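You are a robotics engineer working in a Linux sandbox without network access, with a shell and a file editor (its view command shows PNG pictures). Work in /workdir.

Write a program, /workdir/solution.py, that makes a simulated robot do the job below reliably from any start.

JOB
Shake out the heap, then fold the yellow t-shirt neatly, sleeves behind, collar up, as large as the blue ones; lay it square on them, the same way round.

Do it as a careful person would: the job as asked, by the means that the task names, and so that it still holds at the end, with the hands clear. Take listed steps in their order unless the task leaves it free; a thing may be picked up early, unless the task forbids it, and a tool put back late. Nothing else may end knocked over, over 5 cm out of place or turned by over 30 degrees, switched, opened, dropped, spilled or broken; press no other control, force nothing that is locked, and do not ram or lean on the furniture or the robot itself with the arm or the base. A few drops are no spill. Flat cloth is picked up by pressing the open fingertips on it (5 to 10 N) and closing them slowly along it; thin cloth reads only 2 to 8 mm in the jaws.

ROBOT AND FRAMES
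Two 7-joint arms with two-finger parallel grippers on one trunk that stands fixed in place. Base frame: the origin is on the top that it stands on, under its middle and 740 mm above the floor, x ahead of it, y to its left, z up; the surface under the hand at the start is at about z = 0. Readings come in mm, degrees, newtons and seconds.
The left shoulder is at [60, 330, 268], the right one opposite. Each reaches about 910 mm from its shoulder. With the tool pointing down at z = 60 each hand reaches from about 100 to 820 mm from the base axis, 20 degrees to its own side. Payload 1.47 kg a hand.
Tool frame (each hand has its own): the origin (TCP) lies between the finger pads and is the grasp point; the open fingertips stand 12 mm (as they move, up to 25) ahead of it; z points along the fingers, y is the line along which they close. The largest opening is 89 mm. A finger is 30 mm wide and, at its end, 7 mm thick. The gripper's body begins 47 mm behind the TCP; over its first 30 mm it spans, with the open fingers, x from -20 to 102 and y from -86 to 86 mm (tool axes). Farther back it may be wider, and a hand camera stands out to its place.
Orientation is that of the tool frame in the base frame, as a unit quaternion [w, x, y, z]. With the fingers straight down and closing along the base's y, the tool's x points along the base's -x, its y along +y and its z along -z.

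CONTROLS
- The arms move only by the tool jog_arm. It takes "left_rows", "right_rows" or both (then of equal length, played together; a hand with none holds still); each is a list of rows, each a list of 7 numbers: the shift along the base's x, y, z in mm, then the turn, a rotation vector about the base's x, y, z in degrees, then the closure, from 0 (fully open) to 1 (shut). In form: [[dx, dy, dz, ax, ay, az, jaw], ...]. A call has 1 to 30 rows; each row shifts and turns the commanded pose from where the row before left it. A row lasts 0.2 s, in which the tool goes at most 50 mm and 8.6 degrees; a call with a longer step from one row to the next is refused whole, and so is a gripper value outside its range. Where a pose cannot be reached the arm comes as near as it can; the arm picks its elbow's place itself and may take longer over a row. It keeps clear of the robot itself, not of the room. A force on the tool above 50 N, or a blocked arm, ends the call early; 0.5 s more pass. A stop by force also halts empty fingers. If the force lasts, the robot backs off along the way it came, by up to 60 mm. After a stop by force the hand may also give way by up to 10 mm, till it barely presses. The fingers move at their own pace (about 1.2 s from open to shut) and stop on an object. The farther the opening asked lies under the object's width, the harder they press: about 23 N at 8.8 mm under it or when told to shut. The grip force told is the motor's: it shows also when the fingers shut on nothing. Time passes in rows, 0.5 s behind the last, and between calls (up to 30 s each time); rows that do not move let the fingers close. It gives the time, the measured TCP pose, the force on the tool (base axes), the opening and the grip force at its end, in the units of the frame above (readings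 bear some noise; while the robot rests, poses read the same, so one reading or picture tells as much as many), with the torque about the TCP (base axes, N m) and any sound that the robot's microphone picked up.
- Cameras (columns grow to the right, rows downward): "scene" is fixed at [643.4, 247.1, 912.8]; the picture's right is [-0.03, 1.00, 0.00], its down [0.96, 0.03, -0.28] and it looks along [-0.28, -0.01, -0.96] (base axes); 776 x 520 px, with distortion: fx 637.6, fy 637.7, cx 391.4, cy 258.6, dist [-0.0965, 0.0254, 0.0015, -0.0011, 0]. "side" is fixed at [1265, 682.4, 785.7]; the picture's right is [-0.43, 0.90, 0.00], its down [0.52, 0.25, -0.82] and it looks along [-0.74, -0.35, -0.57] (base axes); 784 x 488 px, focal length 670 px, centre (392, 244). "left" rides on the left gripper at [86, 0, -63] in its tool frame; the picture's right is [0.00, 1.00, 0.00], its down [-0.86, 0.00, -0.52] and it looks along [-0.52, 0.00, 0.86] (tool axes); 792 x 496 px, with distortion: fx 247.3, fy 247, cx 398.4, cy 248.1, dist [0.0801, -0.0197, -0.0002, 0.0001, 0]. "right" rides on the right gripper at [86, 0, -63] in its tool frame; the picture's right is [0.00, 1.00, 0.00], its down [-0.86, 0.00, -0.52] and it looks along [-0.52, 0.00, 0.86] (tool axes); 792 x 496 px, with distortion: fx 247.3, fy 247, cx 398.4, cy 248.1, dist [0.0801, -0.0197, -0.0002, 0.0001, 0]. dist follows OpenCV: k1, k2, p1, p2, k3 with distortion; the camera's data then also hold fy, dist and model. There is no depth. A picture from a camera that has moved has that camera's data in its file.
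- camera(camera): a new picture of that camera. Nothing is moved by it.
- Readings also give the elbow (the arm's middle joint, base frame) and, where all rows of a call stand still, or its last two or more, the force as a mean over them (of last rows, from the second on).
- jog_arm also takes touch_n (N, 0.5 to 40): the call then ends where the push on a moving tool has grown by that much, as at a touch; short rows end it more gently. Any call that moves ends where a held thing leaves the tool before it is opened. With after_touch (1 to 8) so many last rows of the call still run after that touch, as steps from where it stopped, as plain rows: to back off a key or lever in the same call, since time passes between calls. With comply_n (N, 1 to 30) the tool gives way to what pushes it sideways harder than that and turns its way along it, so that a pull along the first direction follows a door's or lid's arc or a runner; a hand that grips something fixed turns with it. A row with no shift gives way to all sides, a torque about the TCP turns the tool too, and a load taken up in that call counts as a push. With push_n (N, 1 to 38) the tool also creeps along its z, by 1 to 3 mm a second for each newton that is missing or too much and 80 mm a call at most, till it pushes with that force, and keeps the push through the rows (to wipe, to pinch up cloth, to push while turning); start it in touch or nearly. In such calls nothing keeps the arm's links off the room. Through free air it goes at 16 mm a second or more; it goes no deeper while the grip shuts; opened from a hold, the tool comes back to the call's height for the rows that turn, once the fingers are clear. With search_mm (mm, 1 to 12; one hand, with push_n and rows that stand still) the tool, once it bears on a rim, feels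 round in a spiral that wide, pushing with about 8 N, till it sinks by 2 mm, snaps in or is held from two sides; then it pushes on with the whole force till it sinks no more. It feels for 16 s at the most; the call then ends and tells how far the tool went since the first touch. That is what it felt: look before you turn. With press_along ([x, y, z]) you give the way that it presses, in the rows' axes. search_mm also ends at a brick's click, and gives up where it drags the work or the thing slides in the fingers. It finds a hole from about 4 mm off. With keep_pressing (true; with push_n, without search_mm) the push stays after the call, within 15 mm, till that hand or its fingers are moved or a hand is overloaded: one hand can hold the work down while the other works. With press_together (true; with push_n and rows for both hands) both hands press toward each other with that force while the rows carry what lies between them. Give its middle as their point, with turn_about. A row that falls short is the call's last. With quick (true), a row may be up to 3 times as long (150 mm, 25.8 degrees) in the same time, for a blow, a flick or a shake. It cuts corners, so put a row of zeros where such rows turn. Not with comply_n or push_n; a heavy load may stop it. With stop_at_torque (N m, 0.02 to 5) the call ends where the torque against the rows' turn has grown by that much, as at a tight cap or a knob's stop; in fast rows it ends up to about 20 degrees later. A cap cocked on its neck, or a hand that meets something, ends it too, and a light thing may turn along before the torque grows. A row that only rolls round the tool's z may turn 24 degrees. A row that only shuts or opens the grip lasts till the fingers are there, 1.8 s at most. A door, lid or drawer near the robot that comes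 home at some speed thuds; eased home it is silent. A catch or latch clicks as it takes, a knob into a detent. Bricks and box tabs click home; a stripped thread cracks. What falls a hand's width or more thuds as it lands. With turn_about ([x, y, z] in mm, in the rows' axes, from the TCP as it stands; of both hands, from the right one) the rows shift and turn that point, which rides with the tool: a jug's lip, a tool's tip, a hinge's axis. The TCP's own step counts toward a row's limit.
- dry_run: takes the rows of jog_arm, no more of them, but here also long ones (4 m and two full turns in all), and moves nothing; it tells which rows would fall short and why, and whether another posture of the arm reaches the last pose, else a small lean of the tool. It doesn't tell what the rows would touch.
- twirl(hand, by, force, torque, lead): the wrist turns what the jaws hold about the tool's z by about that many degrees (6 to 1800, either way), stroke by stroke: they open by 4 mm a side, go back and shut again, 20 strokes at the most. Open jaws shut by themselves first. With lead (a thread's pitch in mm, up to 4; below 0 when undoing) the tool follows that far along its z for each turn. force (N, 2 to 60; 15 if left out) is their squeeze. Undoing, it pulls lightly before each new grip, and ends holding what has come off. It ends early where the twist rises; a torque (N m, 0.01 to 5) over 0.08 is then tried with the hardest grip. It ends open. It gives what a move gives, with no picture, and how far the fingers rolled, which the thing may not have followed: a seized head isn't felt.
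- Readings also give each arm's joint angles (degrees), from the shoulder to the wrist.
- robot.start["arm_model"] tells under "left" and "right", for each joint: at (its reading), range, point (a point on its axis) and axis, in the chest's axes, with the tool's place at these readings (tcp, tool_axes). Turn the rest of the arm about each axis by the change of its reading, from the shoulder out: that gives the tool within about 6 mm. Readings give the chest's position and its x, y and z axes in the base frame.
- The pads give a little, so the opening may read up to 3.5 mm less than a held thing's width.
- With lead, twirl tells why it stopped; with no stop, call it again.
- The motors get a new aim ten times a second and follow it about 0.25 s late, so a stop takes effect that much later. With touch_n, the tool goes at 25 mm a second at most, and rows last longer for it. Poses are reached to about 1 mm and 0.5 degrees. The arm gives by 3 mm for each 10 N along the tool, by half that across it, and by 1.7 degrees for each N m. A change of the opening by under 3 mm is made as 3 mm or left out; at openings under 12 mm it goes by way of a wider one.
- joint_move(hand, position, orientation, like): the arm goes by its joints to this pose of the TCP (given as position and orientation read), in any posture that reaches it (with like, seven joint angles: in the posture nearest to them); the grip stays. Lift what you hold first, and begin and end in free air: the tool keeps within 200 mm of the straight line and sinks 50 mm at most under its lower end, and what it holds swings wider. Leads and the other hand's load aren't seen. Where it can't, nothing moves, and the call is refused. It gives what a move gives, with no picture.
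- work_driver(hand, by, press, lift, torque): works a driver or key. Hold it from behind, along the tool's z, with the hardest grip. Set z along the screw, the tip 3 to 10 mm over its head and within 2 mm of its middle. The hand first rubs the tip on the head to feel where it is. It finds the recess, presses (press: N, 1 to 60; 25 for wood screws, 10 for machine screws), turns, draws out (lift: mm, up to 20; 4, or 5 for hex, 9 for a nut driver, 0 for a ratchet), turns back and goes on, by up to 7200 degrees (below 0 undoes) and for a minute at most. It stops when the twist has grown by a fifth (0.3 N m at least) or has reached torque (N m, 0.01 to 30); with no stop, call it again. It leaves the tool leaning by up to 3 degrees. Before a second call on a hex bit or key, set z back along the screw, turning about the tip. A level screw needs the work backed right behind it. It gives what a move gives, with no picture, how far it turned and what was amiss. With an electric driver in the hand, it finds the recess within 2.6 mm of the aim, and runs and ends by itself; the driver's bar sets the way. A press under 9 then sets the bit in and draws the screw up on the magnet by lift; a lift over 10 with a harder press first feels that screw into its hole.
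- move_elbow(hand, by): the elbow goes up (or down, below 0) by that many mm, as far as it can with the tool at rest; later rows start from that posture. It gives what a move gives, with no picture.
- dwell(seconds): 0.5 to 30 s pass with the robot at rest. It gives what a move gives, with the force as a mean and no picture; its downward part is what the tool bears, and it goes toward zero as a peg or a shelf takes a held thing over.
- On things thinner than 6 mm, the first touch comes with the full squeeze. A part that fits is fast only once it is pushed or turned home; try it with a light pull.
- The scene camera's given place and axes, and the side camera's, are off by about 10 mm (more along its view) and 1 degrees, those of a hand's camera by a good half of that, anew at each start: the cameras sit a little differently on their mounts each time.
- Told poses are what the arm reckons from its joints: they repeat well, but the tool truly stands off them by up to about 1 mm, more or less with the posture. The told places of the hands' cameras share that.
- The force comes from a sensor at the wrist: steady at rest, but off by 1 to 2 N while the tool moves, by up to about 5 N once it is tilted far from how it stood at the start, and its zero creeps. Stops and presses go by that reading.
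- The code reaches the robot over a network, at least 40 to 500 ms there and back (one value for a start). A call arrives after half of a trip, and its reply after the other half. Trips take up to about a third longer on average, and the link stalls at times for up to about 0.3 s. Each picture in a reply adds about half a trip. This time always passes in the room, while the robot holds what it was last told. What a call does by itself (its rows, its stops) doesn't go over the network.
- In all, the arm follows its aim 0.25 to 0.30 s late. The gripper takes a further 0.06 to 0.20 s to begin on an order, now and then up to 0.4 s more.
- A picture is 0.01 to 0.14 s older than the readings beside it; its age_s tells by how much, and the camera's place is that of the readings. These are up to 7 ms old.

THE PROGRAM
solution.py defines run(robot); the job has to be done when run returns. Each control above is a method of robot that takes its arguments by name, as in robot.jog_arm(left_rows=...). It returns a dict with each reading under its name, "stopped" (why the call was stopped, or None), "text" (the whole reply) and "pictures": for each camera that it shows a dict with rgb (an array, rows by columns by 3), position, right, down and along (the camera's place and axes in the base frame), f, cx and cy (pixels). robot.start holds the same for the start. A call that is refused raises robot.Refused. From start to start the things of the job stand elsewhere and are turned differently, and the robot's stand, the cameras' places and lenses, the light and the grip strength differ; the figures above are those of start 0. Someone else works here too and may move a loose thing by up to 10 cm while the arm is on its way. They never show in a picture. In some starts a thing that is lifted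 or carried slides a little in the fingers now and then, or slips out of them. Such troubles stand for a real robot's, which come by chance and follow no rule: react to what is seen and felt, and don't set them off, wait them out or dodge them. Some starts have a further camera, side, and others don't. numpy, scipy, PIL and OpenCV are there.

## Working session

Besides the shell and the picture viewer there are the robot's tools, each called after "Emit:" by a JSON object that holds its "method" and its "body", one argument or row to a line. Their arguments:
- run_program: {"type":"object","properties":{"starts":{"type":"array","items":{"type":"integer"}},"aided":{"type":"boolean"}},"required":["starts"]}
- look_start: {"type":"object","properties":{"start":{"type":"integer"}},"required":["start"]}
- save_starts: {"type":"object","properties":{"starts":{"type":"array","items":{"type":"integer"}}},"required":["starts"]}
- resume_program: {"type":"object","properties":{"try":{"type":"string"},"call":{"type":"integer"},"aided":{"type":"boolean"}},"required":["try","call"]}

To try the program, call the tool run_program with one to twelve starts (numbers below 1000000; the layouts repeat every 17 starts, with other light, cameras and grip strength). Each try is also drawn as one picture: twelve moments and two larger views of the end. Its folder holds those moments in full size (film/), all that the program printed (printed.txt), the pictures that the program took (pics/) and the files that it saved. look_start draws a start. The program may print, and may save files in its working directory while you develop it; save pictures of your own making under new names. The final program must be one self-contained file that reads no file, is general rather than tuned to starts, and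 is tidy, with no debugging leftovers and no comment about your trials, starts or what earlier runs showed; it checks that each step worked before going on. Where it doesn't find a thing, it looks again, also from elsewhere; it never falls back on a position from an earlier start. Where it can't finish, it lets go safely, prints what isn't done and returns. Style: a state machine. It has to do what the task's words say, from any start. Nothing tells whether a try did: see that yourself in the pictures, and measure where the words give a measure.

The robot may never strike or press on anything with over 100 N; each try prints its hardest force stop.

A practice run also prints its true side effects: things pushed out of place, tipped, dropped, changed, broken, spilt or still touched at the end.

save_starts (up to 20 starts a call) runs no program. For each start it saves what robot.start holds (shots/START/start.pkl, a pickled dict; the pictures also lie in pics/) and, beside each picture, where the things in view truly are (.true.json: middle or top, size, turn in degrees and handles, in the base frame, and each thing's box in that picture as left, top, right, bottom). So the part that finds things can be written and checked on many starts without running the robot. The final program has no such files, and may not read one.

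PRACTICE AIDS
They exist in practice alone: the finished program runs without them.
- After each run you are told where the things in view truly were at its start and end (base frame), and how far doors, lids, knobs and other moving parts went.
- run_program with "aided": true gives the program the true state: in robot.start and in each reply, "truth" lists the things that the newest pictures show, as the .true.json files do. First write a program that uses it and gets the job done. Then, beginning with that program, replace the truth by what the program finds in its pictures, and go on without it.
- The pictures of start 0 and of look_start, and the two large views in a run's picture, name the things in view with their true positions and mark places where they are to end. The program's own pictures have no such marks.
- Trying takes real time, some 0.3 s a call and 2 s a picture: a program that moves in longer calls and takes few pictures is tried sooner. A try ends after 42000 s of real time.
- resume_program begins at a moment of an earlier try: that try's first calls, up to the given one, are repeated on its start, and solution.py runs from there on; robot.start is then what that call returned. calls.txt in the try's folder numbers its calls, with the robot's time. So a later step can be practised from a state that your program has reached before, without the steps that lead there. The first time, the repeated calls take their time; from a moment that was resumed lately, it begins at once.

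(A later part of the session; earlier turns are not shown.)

```bash
cd /workdir; cat src/g_eyes.py src/h_holds.py
```

```text
# ---------------------------------------------------------------- finding the things

PILE_HEIGHT = 41.0
ROUNDING = np.array([5.0, 11.0])    # its rounded edges make the pile look so much smaller than it is
COLLAR_CONTRAST = 0.06


def ring(centre, radius):
    """Points on a disc."""
    return at_height(centre, 0) + heading(137.5 * np.arange(60)) * radius * np.sqrt(np.linspace(0, 1, 60))[:, None]


class Eyes:
    """Finds the shirt and the pile, and looks again from elsewhere where they do not show in full."""

    def __init__(self, handler):
        self.handler, self.room = handler, handler.room
        self.first_sight = None     # the pile and its outline as they were found, and the postures that they were seen from

    def search(self, colour, least, name):
        """Look over the table, part by part, till a patch of this colour shows. Gives points on it."""
        room = self.room
        middle = (room.end - TABLE_LENGTH / 2) * room.axes[0] + (room.wall - TABLE_DEPTH / 2) * room.axes[1]
        views, looks = [self.handler.view(camera) for camera in ("scene", *HANDS)], 0
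        for _ in range(10):
            chart = Chart(middle, 840, views, room, 20, step=4)
            outline = chart.outline(colour, least)
            if outline:
                return outline.points
            cells, unseen = chart.cells[::12, ::12], chart.source[::12, ::12] < 0
            on_table = room.on_table(cells) > 20
            near = norm(cells[on_table][:, None] - cells[on_table]) < 280
            part = near[(near @ ((unseen[on_table] + 0.1) * 0.1 ** looks)).argmax()]
            looks = looks + part
            views = self.handler.survey(cells[on_table][part])[:2] + views[:7]
        raise Unfinished(f"{name} cannot be found")

    def hidden_rim(self, chart, outline):
        beyond = outline.rim - 12 * outline.inward
        return beyond[chart.hidden(beyond) & (self.handler.free(beyond, 500) > 0)]

    def shirt(self, points, height, views=None):
        """The shirt's outline and the views that show it. It is looked for at the points first, or in these views."""
        earlier = []
        for attempt in range(5):
            views = views or self.handler.survey(points)
            chart = Chart(points.mean(0), 540, views[:2] + earlier + views[2:], self.room, height)
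            outline = chart.outline(yellowness, 6000)
            if outline is None:
                points, views = self.search(yellowness, 5000, "the yellow shirt"), None
                continue
            hidden, astray = self.hidden_rim(chart, outline), norm(outline.centre - at_height(points.mean(0), 0)) > 140
            if attempt >= 2 or not (astray or len(hidden) > 4):
                return outline, views[:2] + earlier
            points = np.r_[outline.points[::len(outline.points) // 60], hidden[::len(hidden) // 25 + 1]]
            earlier, views = views[:2] + earlier, None
        raise Trouble("the yellow shirt does not show from near")

    def pile_chart(self, views, centre):
        return Chart(centre, 330, views, self.room, PILE_HEIGHT - 4, draped=False)

    def find_pile(self):
        """Measure the pile. The dark band of its neckline tells which way round it lies."""
        centre, sights = self.search(blueness, 12000, "the pile of blue shirts").mean(0), []
        for _ in range(6):
            views = self.handler.survey(ring(centre, 190))
            chart = self.pile_chart(views, centre)
            outline = chart.outline(blueness, 12000)
            if outline is None:
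                centre = self.search(blueness, 12000, "the pile of blue shirts").mean(0)
                continue
            box = outline.box(views[0].position, PILE_HEIGHT)
            facings = [box.facing(box.angle + turn) for turn in (0, 90, 180, 270)]
            contrasts = np.array([find_collar(views, pile, (0, pile.size[1] / 2), PILE_HEIGHT)[0] for pile in facings])
            doubt = (max(0.04 - np.diff(np.sort(contrasts))[-1], 0) * 100
                     + (chart.at(chart.source, outline.rim - 12 * outline.inward) != 0).mean() * 10
                     + max(0.92 - outline.area / box.size.prod(), 0) * 20 + norm(outline.centre - centre) / 150)
            sights.append((doubt, facings[contrasts.argmax()], outline, self.handler.stance))
            centre = outline.centre
            if doubt < 0.2 + 0.3 * len(sights):
                break
        if not sights:
            raise Trouble("the pile does not show from near")
        self.first_sight = min(sights, key=lambda sight: sight[0])[1:]
        self.room.pile = self.first_sight[0]

    def follow_pile(self):
        """Look at the pile again from where it was first seen; it has moved as its bare edges have. Gives the views."""
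        (first, outline, stance), pile = self.first_sight, self.room.pile
        views = self.handler.views_from(stance)
        chart = self.pile_chart(views[:1], pile.origin)
        blue = ndi.binary_opening(chart.merged(blueness) > 0) & chart.near_table
        covered = (chart.merged(yellowness) > 0) | (chart.source < 0)
        both = ndi.binary_fill_holes(ndi.binary_closing(blue | covered, iterations=3))
        bare = chart.cells[blue & ~ndi.binary_erosion(both) & ~ndi.binary_dilation(covered, iterations=3)][::4]
        if len(bare) > 10:
            fit = fit_pattern(outline, pile.local(bare), [first])
            self.room.pile = Box(pile.at(fit.local(first.origin)), pile.angle + first.angle - fit.angle, pile.size, pile.height)
        return views

    def aim(self, hand, point, outline, height):
        """How far the cloth lies off its outline round a point, as the hand sees it from just above."""
        chart = Chart(point, 85, [self.handler.view(hand)], self.room, height, step=1.5)
        near = (chart.source >= 0) & (np.abs(outline.inside(chart.cells)) < 32)
        cells, signs = chart.cells[near][::2], np.sign(chart.merged(yellowness)[near][::2])
        weights = np.exp(-(norm((cells - point)[:, :2]) / 60) ** 2)
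        line = np.arange(-18, 19, 1.5)
        shifts = np.stack(np.meshgrid(line, line, [0.0]), -1).reshape(-1, 3)
        wrong = np.clip(0.5 - signs * outline.inside(cells - shifts[:, None]) / 4, 0, 1) @ weights / (weights.sum() + 1)
        best = (wrong + norm(shifts) / 1500).argmin()
        if wrong[best] > 0.16:
            raise Trouble("the shirt has been moved")
        return shifts[best]


# ---------------------------------------------------------------- judging how the shirt lies

class Spread:
    """How well the shirt is spread out, by its outline. Its face is 1 with the back up, -1 with the front up
    and 0 where that cannot be told."""

    def __init__(self, outline, views, slack):
        self.frame, self.open, self.flat, self.face = None, False, False, 0
        if outline.area < 120000:
            return
        points = pattern()
        guesses = [Frame(outline.centre - 0.52 * LENGTH * heading(angle), angle) for angle in range(0, 360, 30)]
        self.frame = frame = fit_pattern(outline, points, guesses)
        depths, (out, up) = outline.inside(frame.at(points)), np.abs(points).T
        trunk = (out < 120) | ((up > 55) & (up < 245))
        self.open = np.percentile(np.abs(depths[trunk]), 85) < 25
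        seen = frame.local(outline.rim)
        self.flaws = [np.abs(depths[trunk]).max() / 20,
                      max(-seen[:, 1].min(), seen[:, 1].max() - LENGTH) / 18,
                      (SLEEVE_TIP[0] - min(seen[:, 0].max(), -seen[:, 0].min())) / 55,
                      -depths[up < 60].min() / 45,
                      (170000 - outline.area) / 18000]
        self.flat = max(self.flaws) < slack
        if self.open:
            self.contrast = find_collar(views, frame, (0, LENGTH), 5)[0]
            self.face = -1 if self.contrast > COLLAR_CONTRAST else 1


def side_profile(outline, frame, side):
    """Places up the shirt, and how far out its edge lies at each."""
    ups = np.arange(14, 432, 8.0)
    return ups, np.array([outline.extent(frame.at((0, up)), side * frame.side) for up in ups])


def packet_flaws(outline, views, packet, size, height):
    """What keeps the folded shirt from being neat; each is over 1 where it will not do."""
    contrast, shift = find_collar(views, packet, (0, packet.size[1] / 2), height, 30)
    return {"size": np.abs(packet.size - size).max() / 19,
            "sticking out": packet.outside(outline.rim).max() / 14,
            "corners": -outline.inside(packet.corners()).min() / 40,
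            "collar": max(COLLAR_CONTRAST / 2 / max(contrast, 1e-3), abs(shift[0]) / 27)}


# ---------------------------------------------------------------- choosing where to take up the crumpled shirt

PICK_OPENING, PICK_INSET = 42.0, 24.0
ANOTHER_PICK = 12.0     # the cost of having to take the shirt up once more

ANYWHERE = 0.1          # the worth of a hold at any part that is no corner


def landmarks(outline):
    """For each point of the rim, how likely a hem corner, a sleeve tip and a shoulder lies just inside it.
    A small network that was taught on simulated crumpled shirts passes what each point sees along the rim."""
    weights = iter(np.sinh(np.frombuffer(base64.b85decode("".join(WEIGHTS.split())), np.int8) / 24) / 20)

    def take(rows, columns=40):
        return np.fromiter(weights, float, rows * columns).reshape(rows, columns)

    def layer(values, columns=40):
        return values @ take(values.shape[1], columns) + take(1, columns)

    state = np.maximum(layer(outline.features()), 0)
    for stride in (1, 3, 9, 20, 2, 6):
        taps = [np.roll(state, -stride * step, 0) for step in range(-2, 3)] + [state.mean(0)]
        state = state + np.maximum(layer(sum(tap * gain for tap, gain in zip(taps, take(6)))), 0)
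    return dict(zip("HSA", 1 / (1 + np.exp(-layer(state, 3).T))))


def choices(handler, outline, spread):
    """Holds that are worth trying, the most promising first: worth, hold and grips."""
    room, middles = handler.room, outline.rim + PICK_INSET * outline.inward
    step = room.pile.outside(middles)
    usable = (handler.free(middles, 500) > 25) & ((step > 30) | (step < -25)) & (outline.inside(middles) > 8)
    usable &= np.minimum(*(handler.reach[hand].cost(middles) for hand in HANDS)) < 25

    def grip(held, outward):
        return Grip(at_height(held, room.ground(held) + 8), outward, PICK_OPENING, 30)

    peaks = []
    for part, chances in landmarks(outline).items():
        chances = (chances + norm(outline.rim - outline.centre) / 1e4) * usable * handler.rng.uniform(0.9, 1, len(chances))
        for _ in range(3):
            best = chances.argmax()
            if chances[best]:
                held = middles[best] + PICK_OPENING / 2 * outline.inward[best]
                peaks.append((part, min(chances[best], 1), grip(held, -outline.inward[best])))
            chances = chances * (norm(middles - middles[best]) > 70)
    found = [(ANYWHERE + (ONE_HAND.worth - ANYWHERE) * chance, ONE_HAND, [taken]) for _, chance, taken in peaks]
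    for (part, a, first), (partner, b, second) in itertools.combinations(peaks, 2):
        hold = HOLDS["".join(sorted(part + partner))]
        if 170 < norm(first.middle - second.middle) < hold.span + 40:
            found.append((hold.worth * a * b + 1.8 * ANYWHERE * (a + b - 2 * a * b), hold, [first, second]))
    if spread.open:
        corners = np.array([(HEM[0] - 20, PICK_OPENING + 4), (20 - HEM[0], PICK_OPENING + 4)])
        grips = [grip(held, -spread.frame.up) for held in spread.frame.at(corners)]
        if all(outline.inside(taken.middle) > 10 and handler.free(taken.middle) > 20 for taken in grips):
            found.append((1.05, HOLDS["HH"], grips))
    return sorted(found, key=lambda choice: -choice[0])


def liking(spots, spread, worth, hold, grips):
    """How good each spot is for laying the shirt out from this hold, by the side at which the left hand ends."""
    holding = np.minimum(spots.holding(hold.next_grips), 40)
    if hold is not HOLDS["HH"]:
        return lambda side: 0.7 * holding.min(0) + 0.1 * holding.max(0) + spots.astray / 50
    if not spread.face:
        sure = min(worth, 1)
        return lambda side: sure * spots.folding + (1 - sure) * holding.min(0)
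    # The same face comes up again if the left hand ends on the side that it took.
    needed = spread.face * np.sign(spread.frame.local(grips["left"].held)[0] - spread.frame.local(grips["right"].held)[0])
    # Where that side is hard, the shirt is first laid where the hands can swap corners.
    later = ANOTHER_PICK + spots.last_lay[-needed]
    return lambda side: np.minimum(spots.folding + 100 * (side != needed), later + holding[int(side > 0)])
```

```bash
cd /workdir; cat src/i_job.py; cat dev/hooks.py dev/b1.py dev/build.py
```

```text
# ---------------------------------------------------------------- the job

MOST_HANDLINGS, MOST_STEPS = 36, 130
ON_PILE = 14.0          # how far an edge of the folded shirt may end from the pile's


class State(Enum):
    FIND_PILE = "finding the pile of blue shirts"
    INSPECT = "seeing how the yellow shirt lies"
    SHAKE_OUT = "shaking the shirt out"
    FOLD_SIDE = "folding a side in"
    CHECK_SIDES = "checking the folded sides"
    FOLD_HALF = "folding the shirt in half"
    CHECK_PACKET = "checking the folded shirt"
    CARRY = "bringing the folded shirt onto the pile"
    DONE = "done"


# Where the job goes on after a trouble; a state that is not named here is tried again.
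AFTER_TROUBLE = {State.SHAKE_OUT: State.INSPECT, State.FOLD_SIDE: State.CHECK_SIDES,
                 State.FOLD_HALF: State.CHECK_SIDES, State.CARRY: State.CHECK_PACKET}


class Job:
    """The state machine. Each state's method gives the next state; each handling is followed by a look."""

    def __init__(self, robot):
        self.body = Body(robot)
        views = [View(picture) for camera, picture in robot.start["pictures"].items() if camera != "side"]
        self.room = find_room(views, [arm.base for arm in self.body.arms.values()])
        self.handler = Handler(self.body, self.room)
        self.eyes = Eyes(self.handler)
        self.handlings = 0
        self.size = self.planned_for = self.carrier = self.spots = None
        self.expected = self.outline = self.views = self.spread = None      # where the shirt should be; what was seen
        self.holds = []                                                     # the holds that it was shaken out by
        self.frame = self.folds = self.side = self.edges = self.refolds = None
        self.packet, self.drags = None, 0

    def run(self):
        state = State.FIND_PILE
        try:
            for _ in range(MOST_STEPS):
                print(state.value)
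                if state is State.DONE:
                    return
                try:
                    state = getattr(self, state.name.lower())()
                except NoWay as trouble:
                    print(f"  {trouble}")
                    state = State.INSPECT if state is State.SHAKE_OUT else self.start_over()
                except (Trouble, self.body.robot.Refused) as trouble:
                    print(f"  {trouble}")
                    self.handler.let_go_anywhere()
                    state = AFTER_TROUBLE.get(state, state)
            raise Unfinished("too many steps have failed")
        except Unfinished as reason:
            self.handler.let_go_anywhere()
            print(f"Not done: the yellow shirt does not lie folded on the pile. Stopped while {state.value}: {reason}.")

    # ---- what the states share

    def plan_ahead(self):
        """Work out the ways to the pile and the spots for folding, anew if the pile has moved."""
        if self.planned_for is None or norm(self.planned_for.corners() - self.room.pile.corners()).max() > 20:
            self.planned_for = self.room.pile
            self.carrier = Carrier(self.handler, self.size)
            self.spots = Spots(self.handler, self.carrier)

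    def see(self, height, views=None):
        self.outline, self.views = self.eyes.shirt(self.expected, height, views)
        self.expected = self.outline.points

    def take(self, grips, courses, height=None):
        """Go to the grips and pinch them. With the height of the shirt, make sure first that it has not moved."""
        if self.handlings >= MOST_HANDLINGS:
            raise Unfinished(f"the shirt has been handled {MOST_HANDLINGS} times")
        self.handler.approach(courses)
        if height:
            self.eyes.check_unmoved(courses, self.outline, height)
        self.handlings += 1
        self.handler.pinch(grips, courses)

    def move_cloth(self, grips, courses, height, speed):
        """Pinch, carry the cloth along the courses and let it go."""
        self.take(grips, courses, height)
        count = len(next(iter(courses.values())).positions)
        Rows(self.body, courses).along(courses, range(2, count - 2), speed).play()
        self.handler.check_hold(courses)
        self.handler.let_go(courses)

    def plan_fold(self, held, targets, outward, openings=FOLD_OPENING):
        lifts = [self.room.ground(points)[:, None] * UP for points in (held, targets)]
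        jobs = [(Grip(point, outward, opening), target)
                for point, target, opening in zip(held + lifts[0], targets + lifts[1], np.broadcast_to(openings, len(held)))]
        plan = self.handler.plan_any([option for _, option in self.handler.hands_for(jobs)], fold_keys)
        if plan is None:
            raise NoWay("the arms cannot make the fold where the shirt lies")
        return plan

    def plan_carry(self, packet):
        for cost, goal, options in self.carrier.moves(packet)[:6]:
            plan = cost < 55 and self.handler.plan_any(options, lambda *job: draw_keys(self.room, *job))
            if plan:
                return goal, plan
        raise NoWay("the arms cannot bring the folded shirt to the pile from there")

    def start_over(self):
        self.spread = Spread(self.outline, self.views, 0)
        return State.SHAKE_OUT

    # ---- the states

    def find_pile(self):
        self.expected = self.eyes.search(yellowness, 5000, "the yellow shirt")
        self.eyes.find_pile()
        self.size = self.room.pile.size + ROUNDING
        return State.INSPECT

    def inspect(self):
        self.see(4)
        if self.room.pile.outside(self.outline.rim).min() < 110 and self.holds:
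            self.eyes.follow_pile()
        self.plan_ahead()
        self.spread = Spread(self.outline, self.views, 1 + 0.04 * len(self.holds))
        if not (self.holds and self.spread.flat and self.spread.face > 0):
            return State.SHAKE_OUT
        self.frame, self.folds, self.refolds, self.drags = self.spread.frame, {}, 0, 0
        self.eyes.follow_pile()
        self.plan_ahead()
        try:
            self.rehearse()
        except NoWay:
            self.spots.shun(self.frame, 6)
            raise
        return self.next_fold()

    def rehearse(self):
        """Make sure that the rest of the job can be done where the flat shirt lies."""
        frame = self.frame
        if self.handler.free(frame.at(pattern({1: 125, -1: 125}))).min() < -5:
            raise NoWay("the shirt does not lie on the bare table")
        for side in (1, -1):
            self.plan_fold(*side_fold(frame, side, self.size[0] / 2), side * frame.side)
        self.plan_fold(*half_fold(frame, self.size[1]), frame.up)
        self.plan_carry(Box(frame.at([0, self.size[1] / 2]), frame.angle + 180, self.size))

    def shake_out(self):
        grips, hold, spot, courses = self.plan_shake()
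        self.take(grips, courses)
        self.holds.append(hold)
        self.expected = spot.at(ring(0 * UP, 0.6)[:, :2] * (max(hold.width, 480 * (hold.span > 0)), hold.hang) + (0, hold.hang / 2))
        Rows(self.body, courses).by(25 * UP, 130).along(courses, [2], 300).along(courses, [3, 4], 420).play()
        self.handler.check_hold(courses)
        if len(courses) == 2:
            self.handler.stretch(courses, 5)
        (Rows(self.body, courses).along(courses, [5], 240).along(courses, [5.45, 5, 5.45, 5], 600).rest(2)
         .along(courses, [6, 7], 350).along(courses, [8], 300).play())
        self.handler.let_go(courses)
        return State.INSPECT

    def plan_shake(self):
        """The grips, hold, spot and courses that promise to get the shirt flat soonest."""
        plans, found = [], []
        for worth, hold, grips in choices(self.handler, self.outline, self.spread):
            stale = 0 if self.spread.flat else sum(1 for _ in itertools.takewhile(lambda last: last is hold, self.holds[::-1]))
            for cost, jobs in self.handler.hands_for([(grip, None) for grip in grips]):
                found.append((0.4 * cost - 3 * ANOTHER_PICK * worth * 0.8 ** stale, worth, hold, jobs))
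        found.sort(key=lambda way: way[0])
        for first in range(0, min(len(found), 24), 6):
            for cost, worth, hold, jobs in found[first:first + 6]:
                grips = {hand: grip for hand, (grip, _) in jobs.items()}
                layings = self.spots.layings(grips, hold, liking(self.spots, self.spread, worth, hold, grips))
                least = min(self.spots.last_lay.values()) * (hold is HOLDS["HH"])
                plans += [(cost + 0.4 * (lay - least) + rank, grips, hold, spot, paths)
                          for rank, (lay, spot, paths) in enumerate(layings)]
            plans.sort(key=lambda plan: plan[0])
            for _, grips, hold, spot, paths in plans[:14]:
                courses = self.handler.plan(self.spots.lay_keys(grips, spot, paths))
                if courses:
                    return grips, hold, spot, courses
            del plans[:14]
        raise NoWay("the arms cannot take the shirt up")

    def next_fold(self):
        """Choose the next fold from the outline: a side that sticks out, else the one in half."""
        for side in [*self.folds, *(side for side in (1, -1) if side not in self.folds)]:
            ups, outs = side_profile(self.outline, self.frame, side)
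            line = self.folds.get(side, self.size[0] - self.folds.get(-side, self.size[0] / 2))
            edge = np.minimum(np.percentile(outs, 45), line + 20)
            if side in self.folds and np.sort(outs[3:-3])[2] < line - 32:
                return self.start_over()
            if (outs < edge + 16).all():
                self.folds[side] = edge
                continue
            self.refolds += side in self.folds
            if self.refolds > 3:
                return self.start_over()
            solid = ndi.minimum_filter1d(outs, 3)
            spots = [(solid - 0.5 * np.abs(ups - up) - 500 * (np.abs(ups - up) > 105)).argmax() for up in (HEM_GRIP, SLEEVE_GRIP)]
            spots = [spot for spot in spots if solid[spot] > edge + 14] or [outs.argmax()]
            self.side, self.edges, self.folds[side] = side, np.c_[solid[spots], ups[spots]], line
            return State.FOLD_SIDE
        right, left = self.folds[1], self.folds[-1]
        if abs(right + left - self.size[0]) > 21 or abs(right - left) > 46:
            return self.start_over()
        return State.FOLD_HALF

    def fold_side(self):
        held, targets = side_fold(self.frame, self.side, self.folds[self.side], self.edges)
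        openings = self.edges[:, 0] - np.abs(self.frame.local(held)[:, 0]) - FOLD_MARGIN
        self.move_cloth(*self.plan_fold(held, targets, self.side * self.frame.side, openings), 5, 170)
        self.expected = self.frame.at(pattern(self.folds))
        return State.CHECK_SIDES

    def check_sides(self):
        self.see(6)
        moved = Frame(self.outline.centre - 0.52 * LENGTH * self.frame.up, self.frame.angle)
        points = pattern(self.folds)
        self.frame = frame = fit_pattern(self.outline, points[points[:, 0] * self.side < 70], [self.frame, moved])
        ends = frame.at([(out, up) for out in (-54, 0, 54) for up in (0, NAPE[1] + abs(out) / 5)])
        if np.abs(self.outline.inside(ends)).max() > 30:
            return State.INSPECT
        return self.next_fold()

    def fold_half(self):
        frame = Frame(self.frame.at([(self.folds[1] - self.folds[-1]) / 2, 0]), self.frame.angle)
        hem = 200 - np.median([self.outline.extent(frame.at((out, 200)), -frame.up) for out in np.arange(-80, 81, 20)])
        frame = Frame(frame.at([0, hem]), frame.angle)
        shoulders = [200 + self.outline.extent(frame.at((out, 200)), frame.up) for out in (SHOULDER_GRIP, -SHOULDER_GRIP)]
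        self.packet = Box(frame.at([0, self.size[1] / 2]), frame.angle + 180, self.size)
        self.move_cloth(*self.plan_fold(*half_fold(frame, self.size[1], shoulders), frame.up), 8, 200)
        self.expected = ring(self.packet.origin, 190)
        return State.CHECK_PACKET

    def check_packet(self):
        views = self.eyes.follow_pile()
        self.plan_ahead()
        self.see(10, views if norm(self.packet.origin - self.room.pile.origin) < 90 else None)
        if self.outline.area > 1.45 * self.size.prod() and not self.drags:
            return State.CHECK_SIDES
        self.packet = self.outline.box().facing(self.packet.angle)
        height = self.room.ground(self.packet.origin) + PACKET_HEIGHT
        flaws = packet_flaws(self.outline, self.views, self.packet, self.size, height)
        if max(flaws.values()) > 1 + 0.01 * self.handlings or self.drags > 6:
            print(f"  the folded shirt is not neat: {max(flaws, key=flaws.get)}")
            return self.start_over()
        return State.DONE if self.carrier.misfit(self.packet) < ON_PILE + 1.5 * max(self.drags - 1, 0) else State.CARRY

    def carry(self):
        goal, plan = self.plan_carry(self.packet)
        self.drags += 1
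        self.move_cloth(*plan, 10, 130)
        self.packet, self.expected = goal, ring(goal.origin, 190)
        return State.CHECK_PACKET


def run(robot):
    Job(robot).run()
"""the program with logging and chart pictures"""
import sys; sys.path.insert(0,'/workdir/dev')
import lib,traceback
from lib import *
from aid import Logged,chart_picture
QUIET=False; import os; lib.MOST_HANDLINGS=int(os.environ.get("MOST",36))
class Watch(Job):
    def __init__(s,robot):
        super().__init__(robot); s.k=0; s.robot=robot; print('room',bearing(s.room.axes[0]).round(),round(s.room.end),round(s.room.wall))
    def save(s,tag,lines=(),marks=(),half=330,height=4,centre=None):
        c=Chart(s.outline.centre if centre is None else centre,half,s.views,s.room,height,step=1.5); im=chart_picture(c,s.outline,marks); n=len(im)-1
        px=lambda p:(n-c.index(p)[...,::-1]).round().astype('i4')
        for l in lines:
            if len(l)==4: cv2.polylines(im,[px(l)],True,(255,255,0),1)
            else:
                for p in px(l): cv2.circle(im,tuple(map(int,p)),1,(255,255,0),-1)
        s.k+=1; cv2.putText(im,f'{s.k} {tag}',(4,16),0,.55,(255,255,255),2); cv2.imwrite(f'c{s.k:02d}.jpg',im)
        pickle.dump((tag,s.outline.grid.origin,s.outline.grid.step,np.packbits(s.outline.mask),s.outline.mask.shape,getattr(s.robot,'yellow',None)),open('seen.pkl','ab'))
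    def truth(s):
        t=getattr(s.robot,'yellow',None)
        if not t: return ''
        if 'own_corners' not in t: return str(t)
        H1,H2,S1,S2=np.array(t['own_corners']); return 'TRUE open %s top %s cross %.0f'%(t['lies_open'],t['top_z'],np.cross(H1-H2,np.array(t['neck'])-H2)[2]/1000)
    def find_pile(s):
        r=super().find_pile(); p=s.room.pile; print('  PILE',p.origin,round(p.angle,1),p.size); return r
    def inspect(s):
        s.spread=None
        try: return super().inspect()
        finally:
            p=s.spread
            if p:
                print('  SEE %d area %.0f open %d flat %d face %d'%(s.k+1,s.outline.area,p.open,p.flat,p.face),np.array(getattr(p,'flaws',[]))*10,'contrast %.3f'%getattr(p,'contrast',0),p.frame and (p.frame.origin[:2].round().tolist(),round(p.frame.angle%360)),s.truth(),flush=True)
    def plan_shake(s):
        t=time.time(); r=grips,hold,spot,courses=super().plan_shake(); name=([k for k,v in HOLDS.items() if v is hold]+['one'])[0]
        print('  HOLD',name,{h[0]:g.middle[:2].round().tolist() for h,g in grips.items()},'spot',spot.origin[:2].round(),round(spot.angle),'top',round(list(courses.values())[0].positions[4,2]),'strain',[round(float(c.strain),1) for c in courses.values()],'%.0fs'%(time.time()-t),flush=True)
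        s.save(name+' face%d'%s.spread.face,[s.spread.frame.at(pattern())] if s.spread.frame else [],[(h[0],g.middle) for h,g in grips.items()]); return r
    def next_fold(s):
        before=dict(s.folds); r=super().next_fold(); print('  FOLDS',{k:round(v) for k,v in s.folds.items()},r.name,s.edges.round().tolist() if r is State.FOLD_SIDE else '',s.truth())
        for side in before: print('    profile',side,side_profile(s.outline,s.frame,side)[1][::3].astype(int))
        s.save(r.name,[s.frame.at(pattern(before))],[('e',p) for p in s.frame.at(s.edges*[s.side,1])] if r is State.FOLD_SIDE else [],height=6); return r
    def check_packet(s):
        r=super().check_packet(); p=s.room.pile; b=s.packet
        print('  PACKET at',p.local(b.origin),'turn %.1f'%wrap(b.angle-p.angle),'size',b.size,'want',s.size,'misfit %.0f'%s.carrier.misfit(b),{k:round(float(v),2) for k,v in packet_flaws(s.outline,s.views,b,s.size,s.room.ground(b.origin)+PACKET_HEIGHT).items()},'pile',p.origin[:2],round(p.angle,1),s.truth(),flush=True)
        s.save(r.name,[b.corners(),p.corners()],half=230,height=10); return r
    def plan_carry(s,packet):
        goal,plan=r=super().plan_carry(packet); print('  CARRY',{h[0]:c.positions[[1,-3],:2].round().tolist() for h,c in plan[1].items()},'to misfit %.0f'%s.carrier.misfit(goal)); return r
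def run(robot):
    try: Watch(robot if QUIET else Logged(robot)).run()
    except Exception: traceback.print_exc(file=sys.stdout)
"""first real batch: lenient, with extra pictures"""
import sys; sys.path.insert(0,'/workdir/dev')
import lib,hooks,traceback
from lib import *
from aid import Logged
CAP=8000
class B1(hooks.Watch):
    def __init__(s,robot):
        super().__init__(robot); s.t0=time.time(); s.cam='side' if 'side' in robot.start['pictures'] else 'scene'
        try: print('DRY',robot.r.dry_run(left_rows=[[0,0,20,0,0,0,0],[1500,0,0,0,0,0,0]]))
        except Exception as e: print('DRY',repr(e))
        h=s.handler; let_go=h.let_go; stretch=h.stretch
        def lg(courses):
            s.body.look(s.cam); let_go(courses)
        def st(courses,key):
            stretch(courses,key); s.body.look(s.cam)
        h.let_go=lg; h.stretch=st
    def take(s,grips,courses,height=None):
        if time.time()-s.t0>CAP+(1500 if height else 0): raise Unfinished('time cap')
        super().take(grips,courses,height)
        if height: s.body.look(list(courses)[0])
    def inspect(s):
        S=lib.Spread
        def spread(o,v,slack):
            p=S(o,v,1+.12*len(s.holds))
            if p.flat and len(s.holds)>=3: p.face=1
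            return p
        lib.Spread=spread
        try: return super().inspect()
        finally: lib.Spread=S
    def next_fold(s):
        before=dict(s.folds); r=super().next_fold()
        if r is State.SHAKE_OUT:
            print('  LENIENT')
            todo=[x for x in(1,-1) if x not in before]
            s.folds={x:s.folds.get(x,s.size[0]/2) for x in(1,-1)}
            if not todo: return State.FOLD_HALF
            s.folds=before; s.side=todo[0]; s.folds[s.side]=s.size[0]/2; s.edges=np.array(((HEM[0],HEM_GRIP),(SLEEVE_TIP[0]-14,SLEEVE_GRIP))); return State.FOLD_SIDE
        return r
    def check_packet(s):
        r=super().check_packet()
        if r is State.SHAKE_OUT and s.drags<4:
            print('  LENIENT'); return State.DONE if s.carrier.misfit(s.packet)<ON_PILE else State.CARRY
        return r
def run(robot):
    try: B1(Logged(robot)).run()
    except Exception: traceback.print_exc(file=sys.stdout)
"""python dev/build.py NET [hooks file] -> solution.py"""
import sys,glob,pickle,base64,textwrap,numpy as np
sys.path.insert(0,'/workdir/dev')
def weights(name):
    import net; P=list(pickle.load(open(f'/workdir/data/{name}.net','rb')).P); P[-1]=P[-1][:,:3]
    q=np.clip(np.round(np.arcsinh(np.concatenate([p.ravel() for p in P])*20)*24),-127,127).astype('i1'); s=base64.b85encode(q.tobytes(),pad=True).decode()
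    open('/workdir/src/z_weights.py','w').write('\n\n# The weights of the network in landmarks(), a byte each.\nWEIGHTS = """\n'+'\n'.join(s[i:i+120] for i in range(0,len(s),120))+'\n"""\n')
if __name__=='__main__':
    if sys.argv[1]!='-': weights(sys.argv[1])
    s=''.join(open(f).read() for f in sorted(glob.glob('/workdir/src/[a-z]_*.py')))
    for f in sys.argv[2:]: s+='\n\n'+open(f).read()
    open('/workdir/solution.py','w').write(s); print(len(s.splitlines()),'lines')
```

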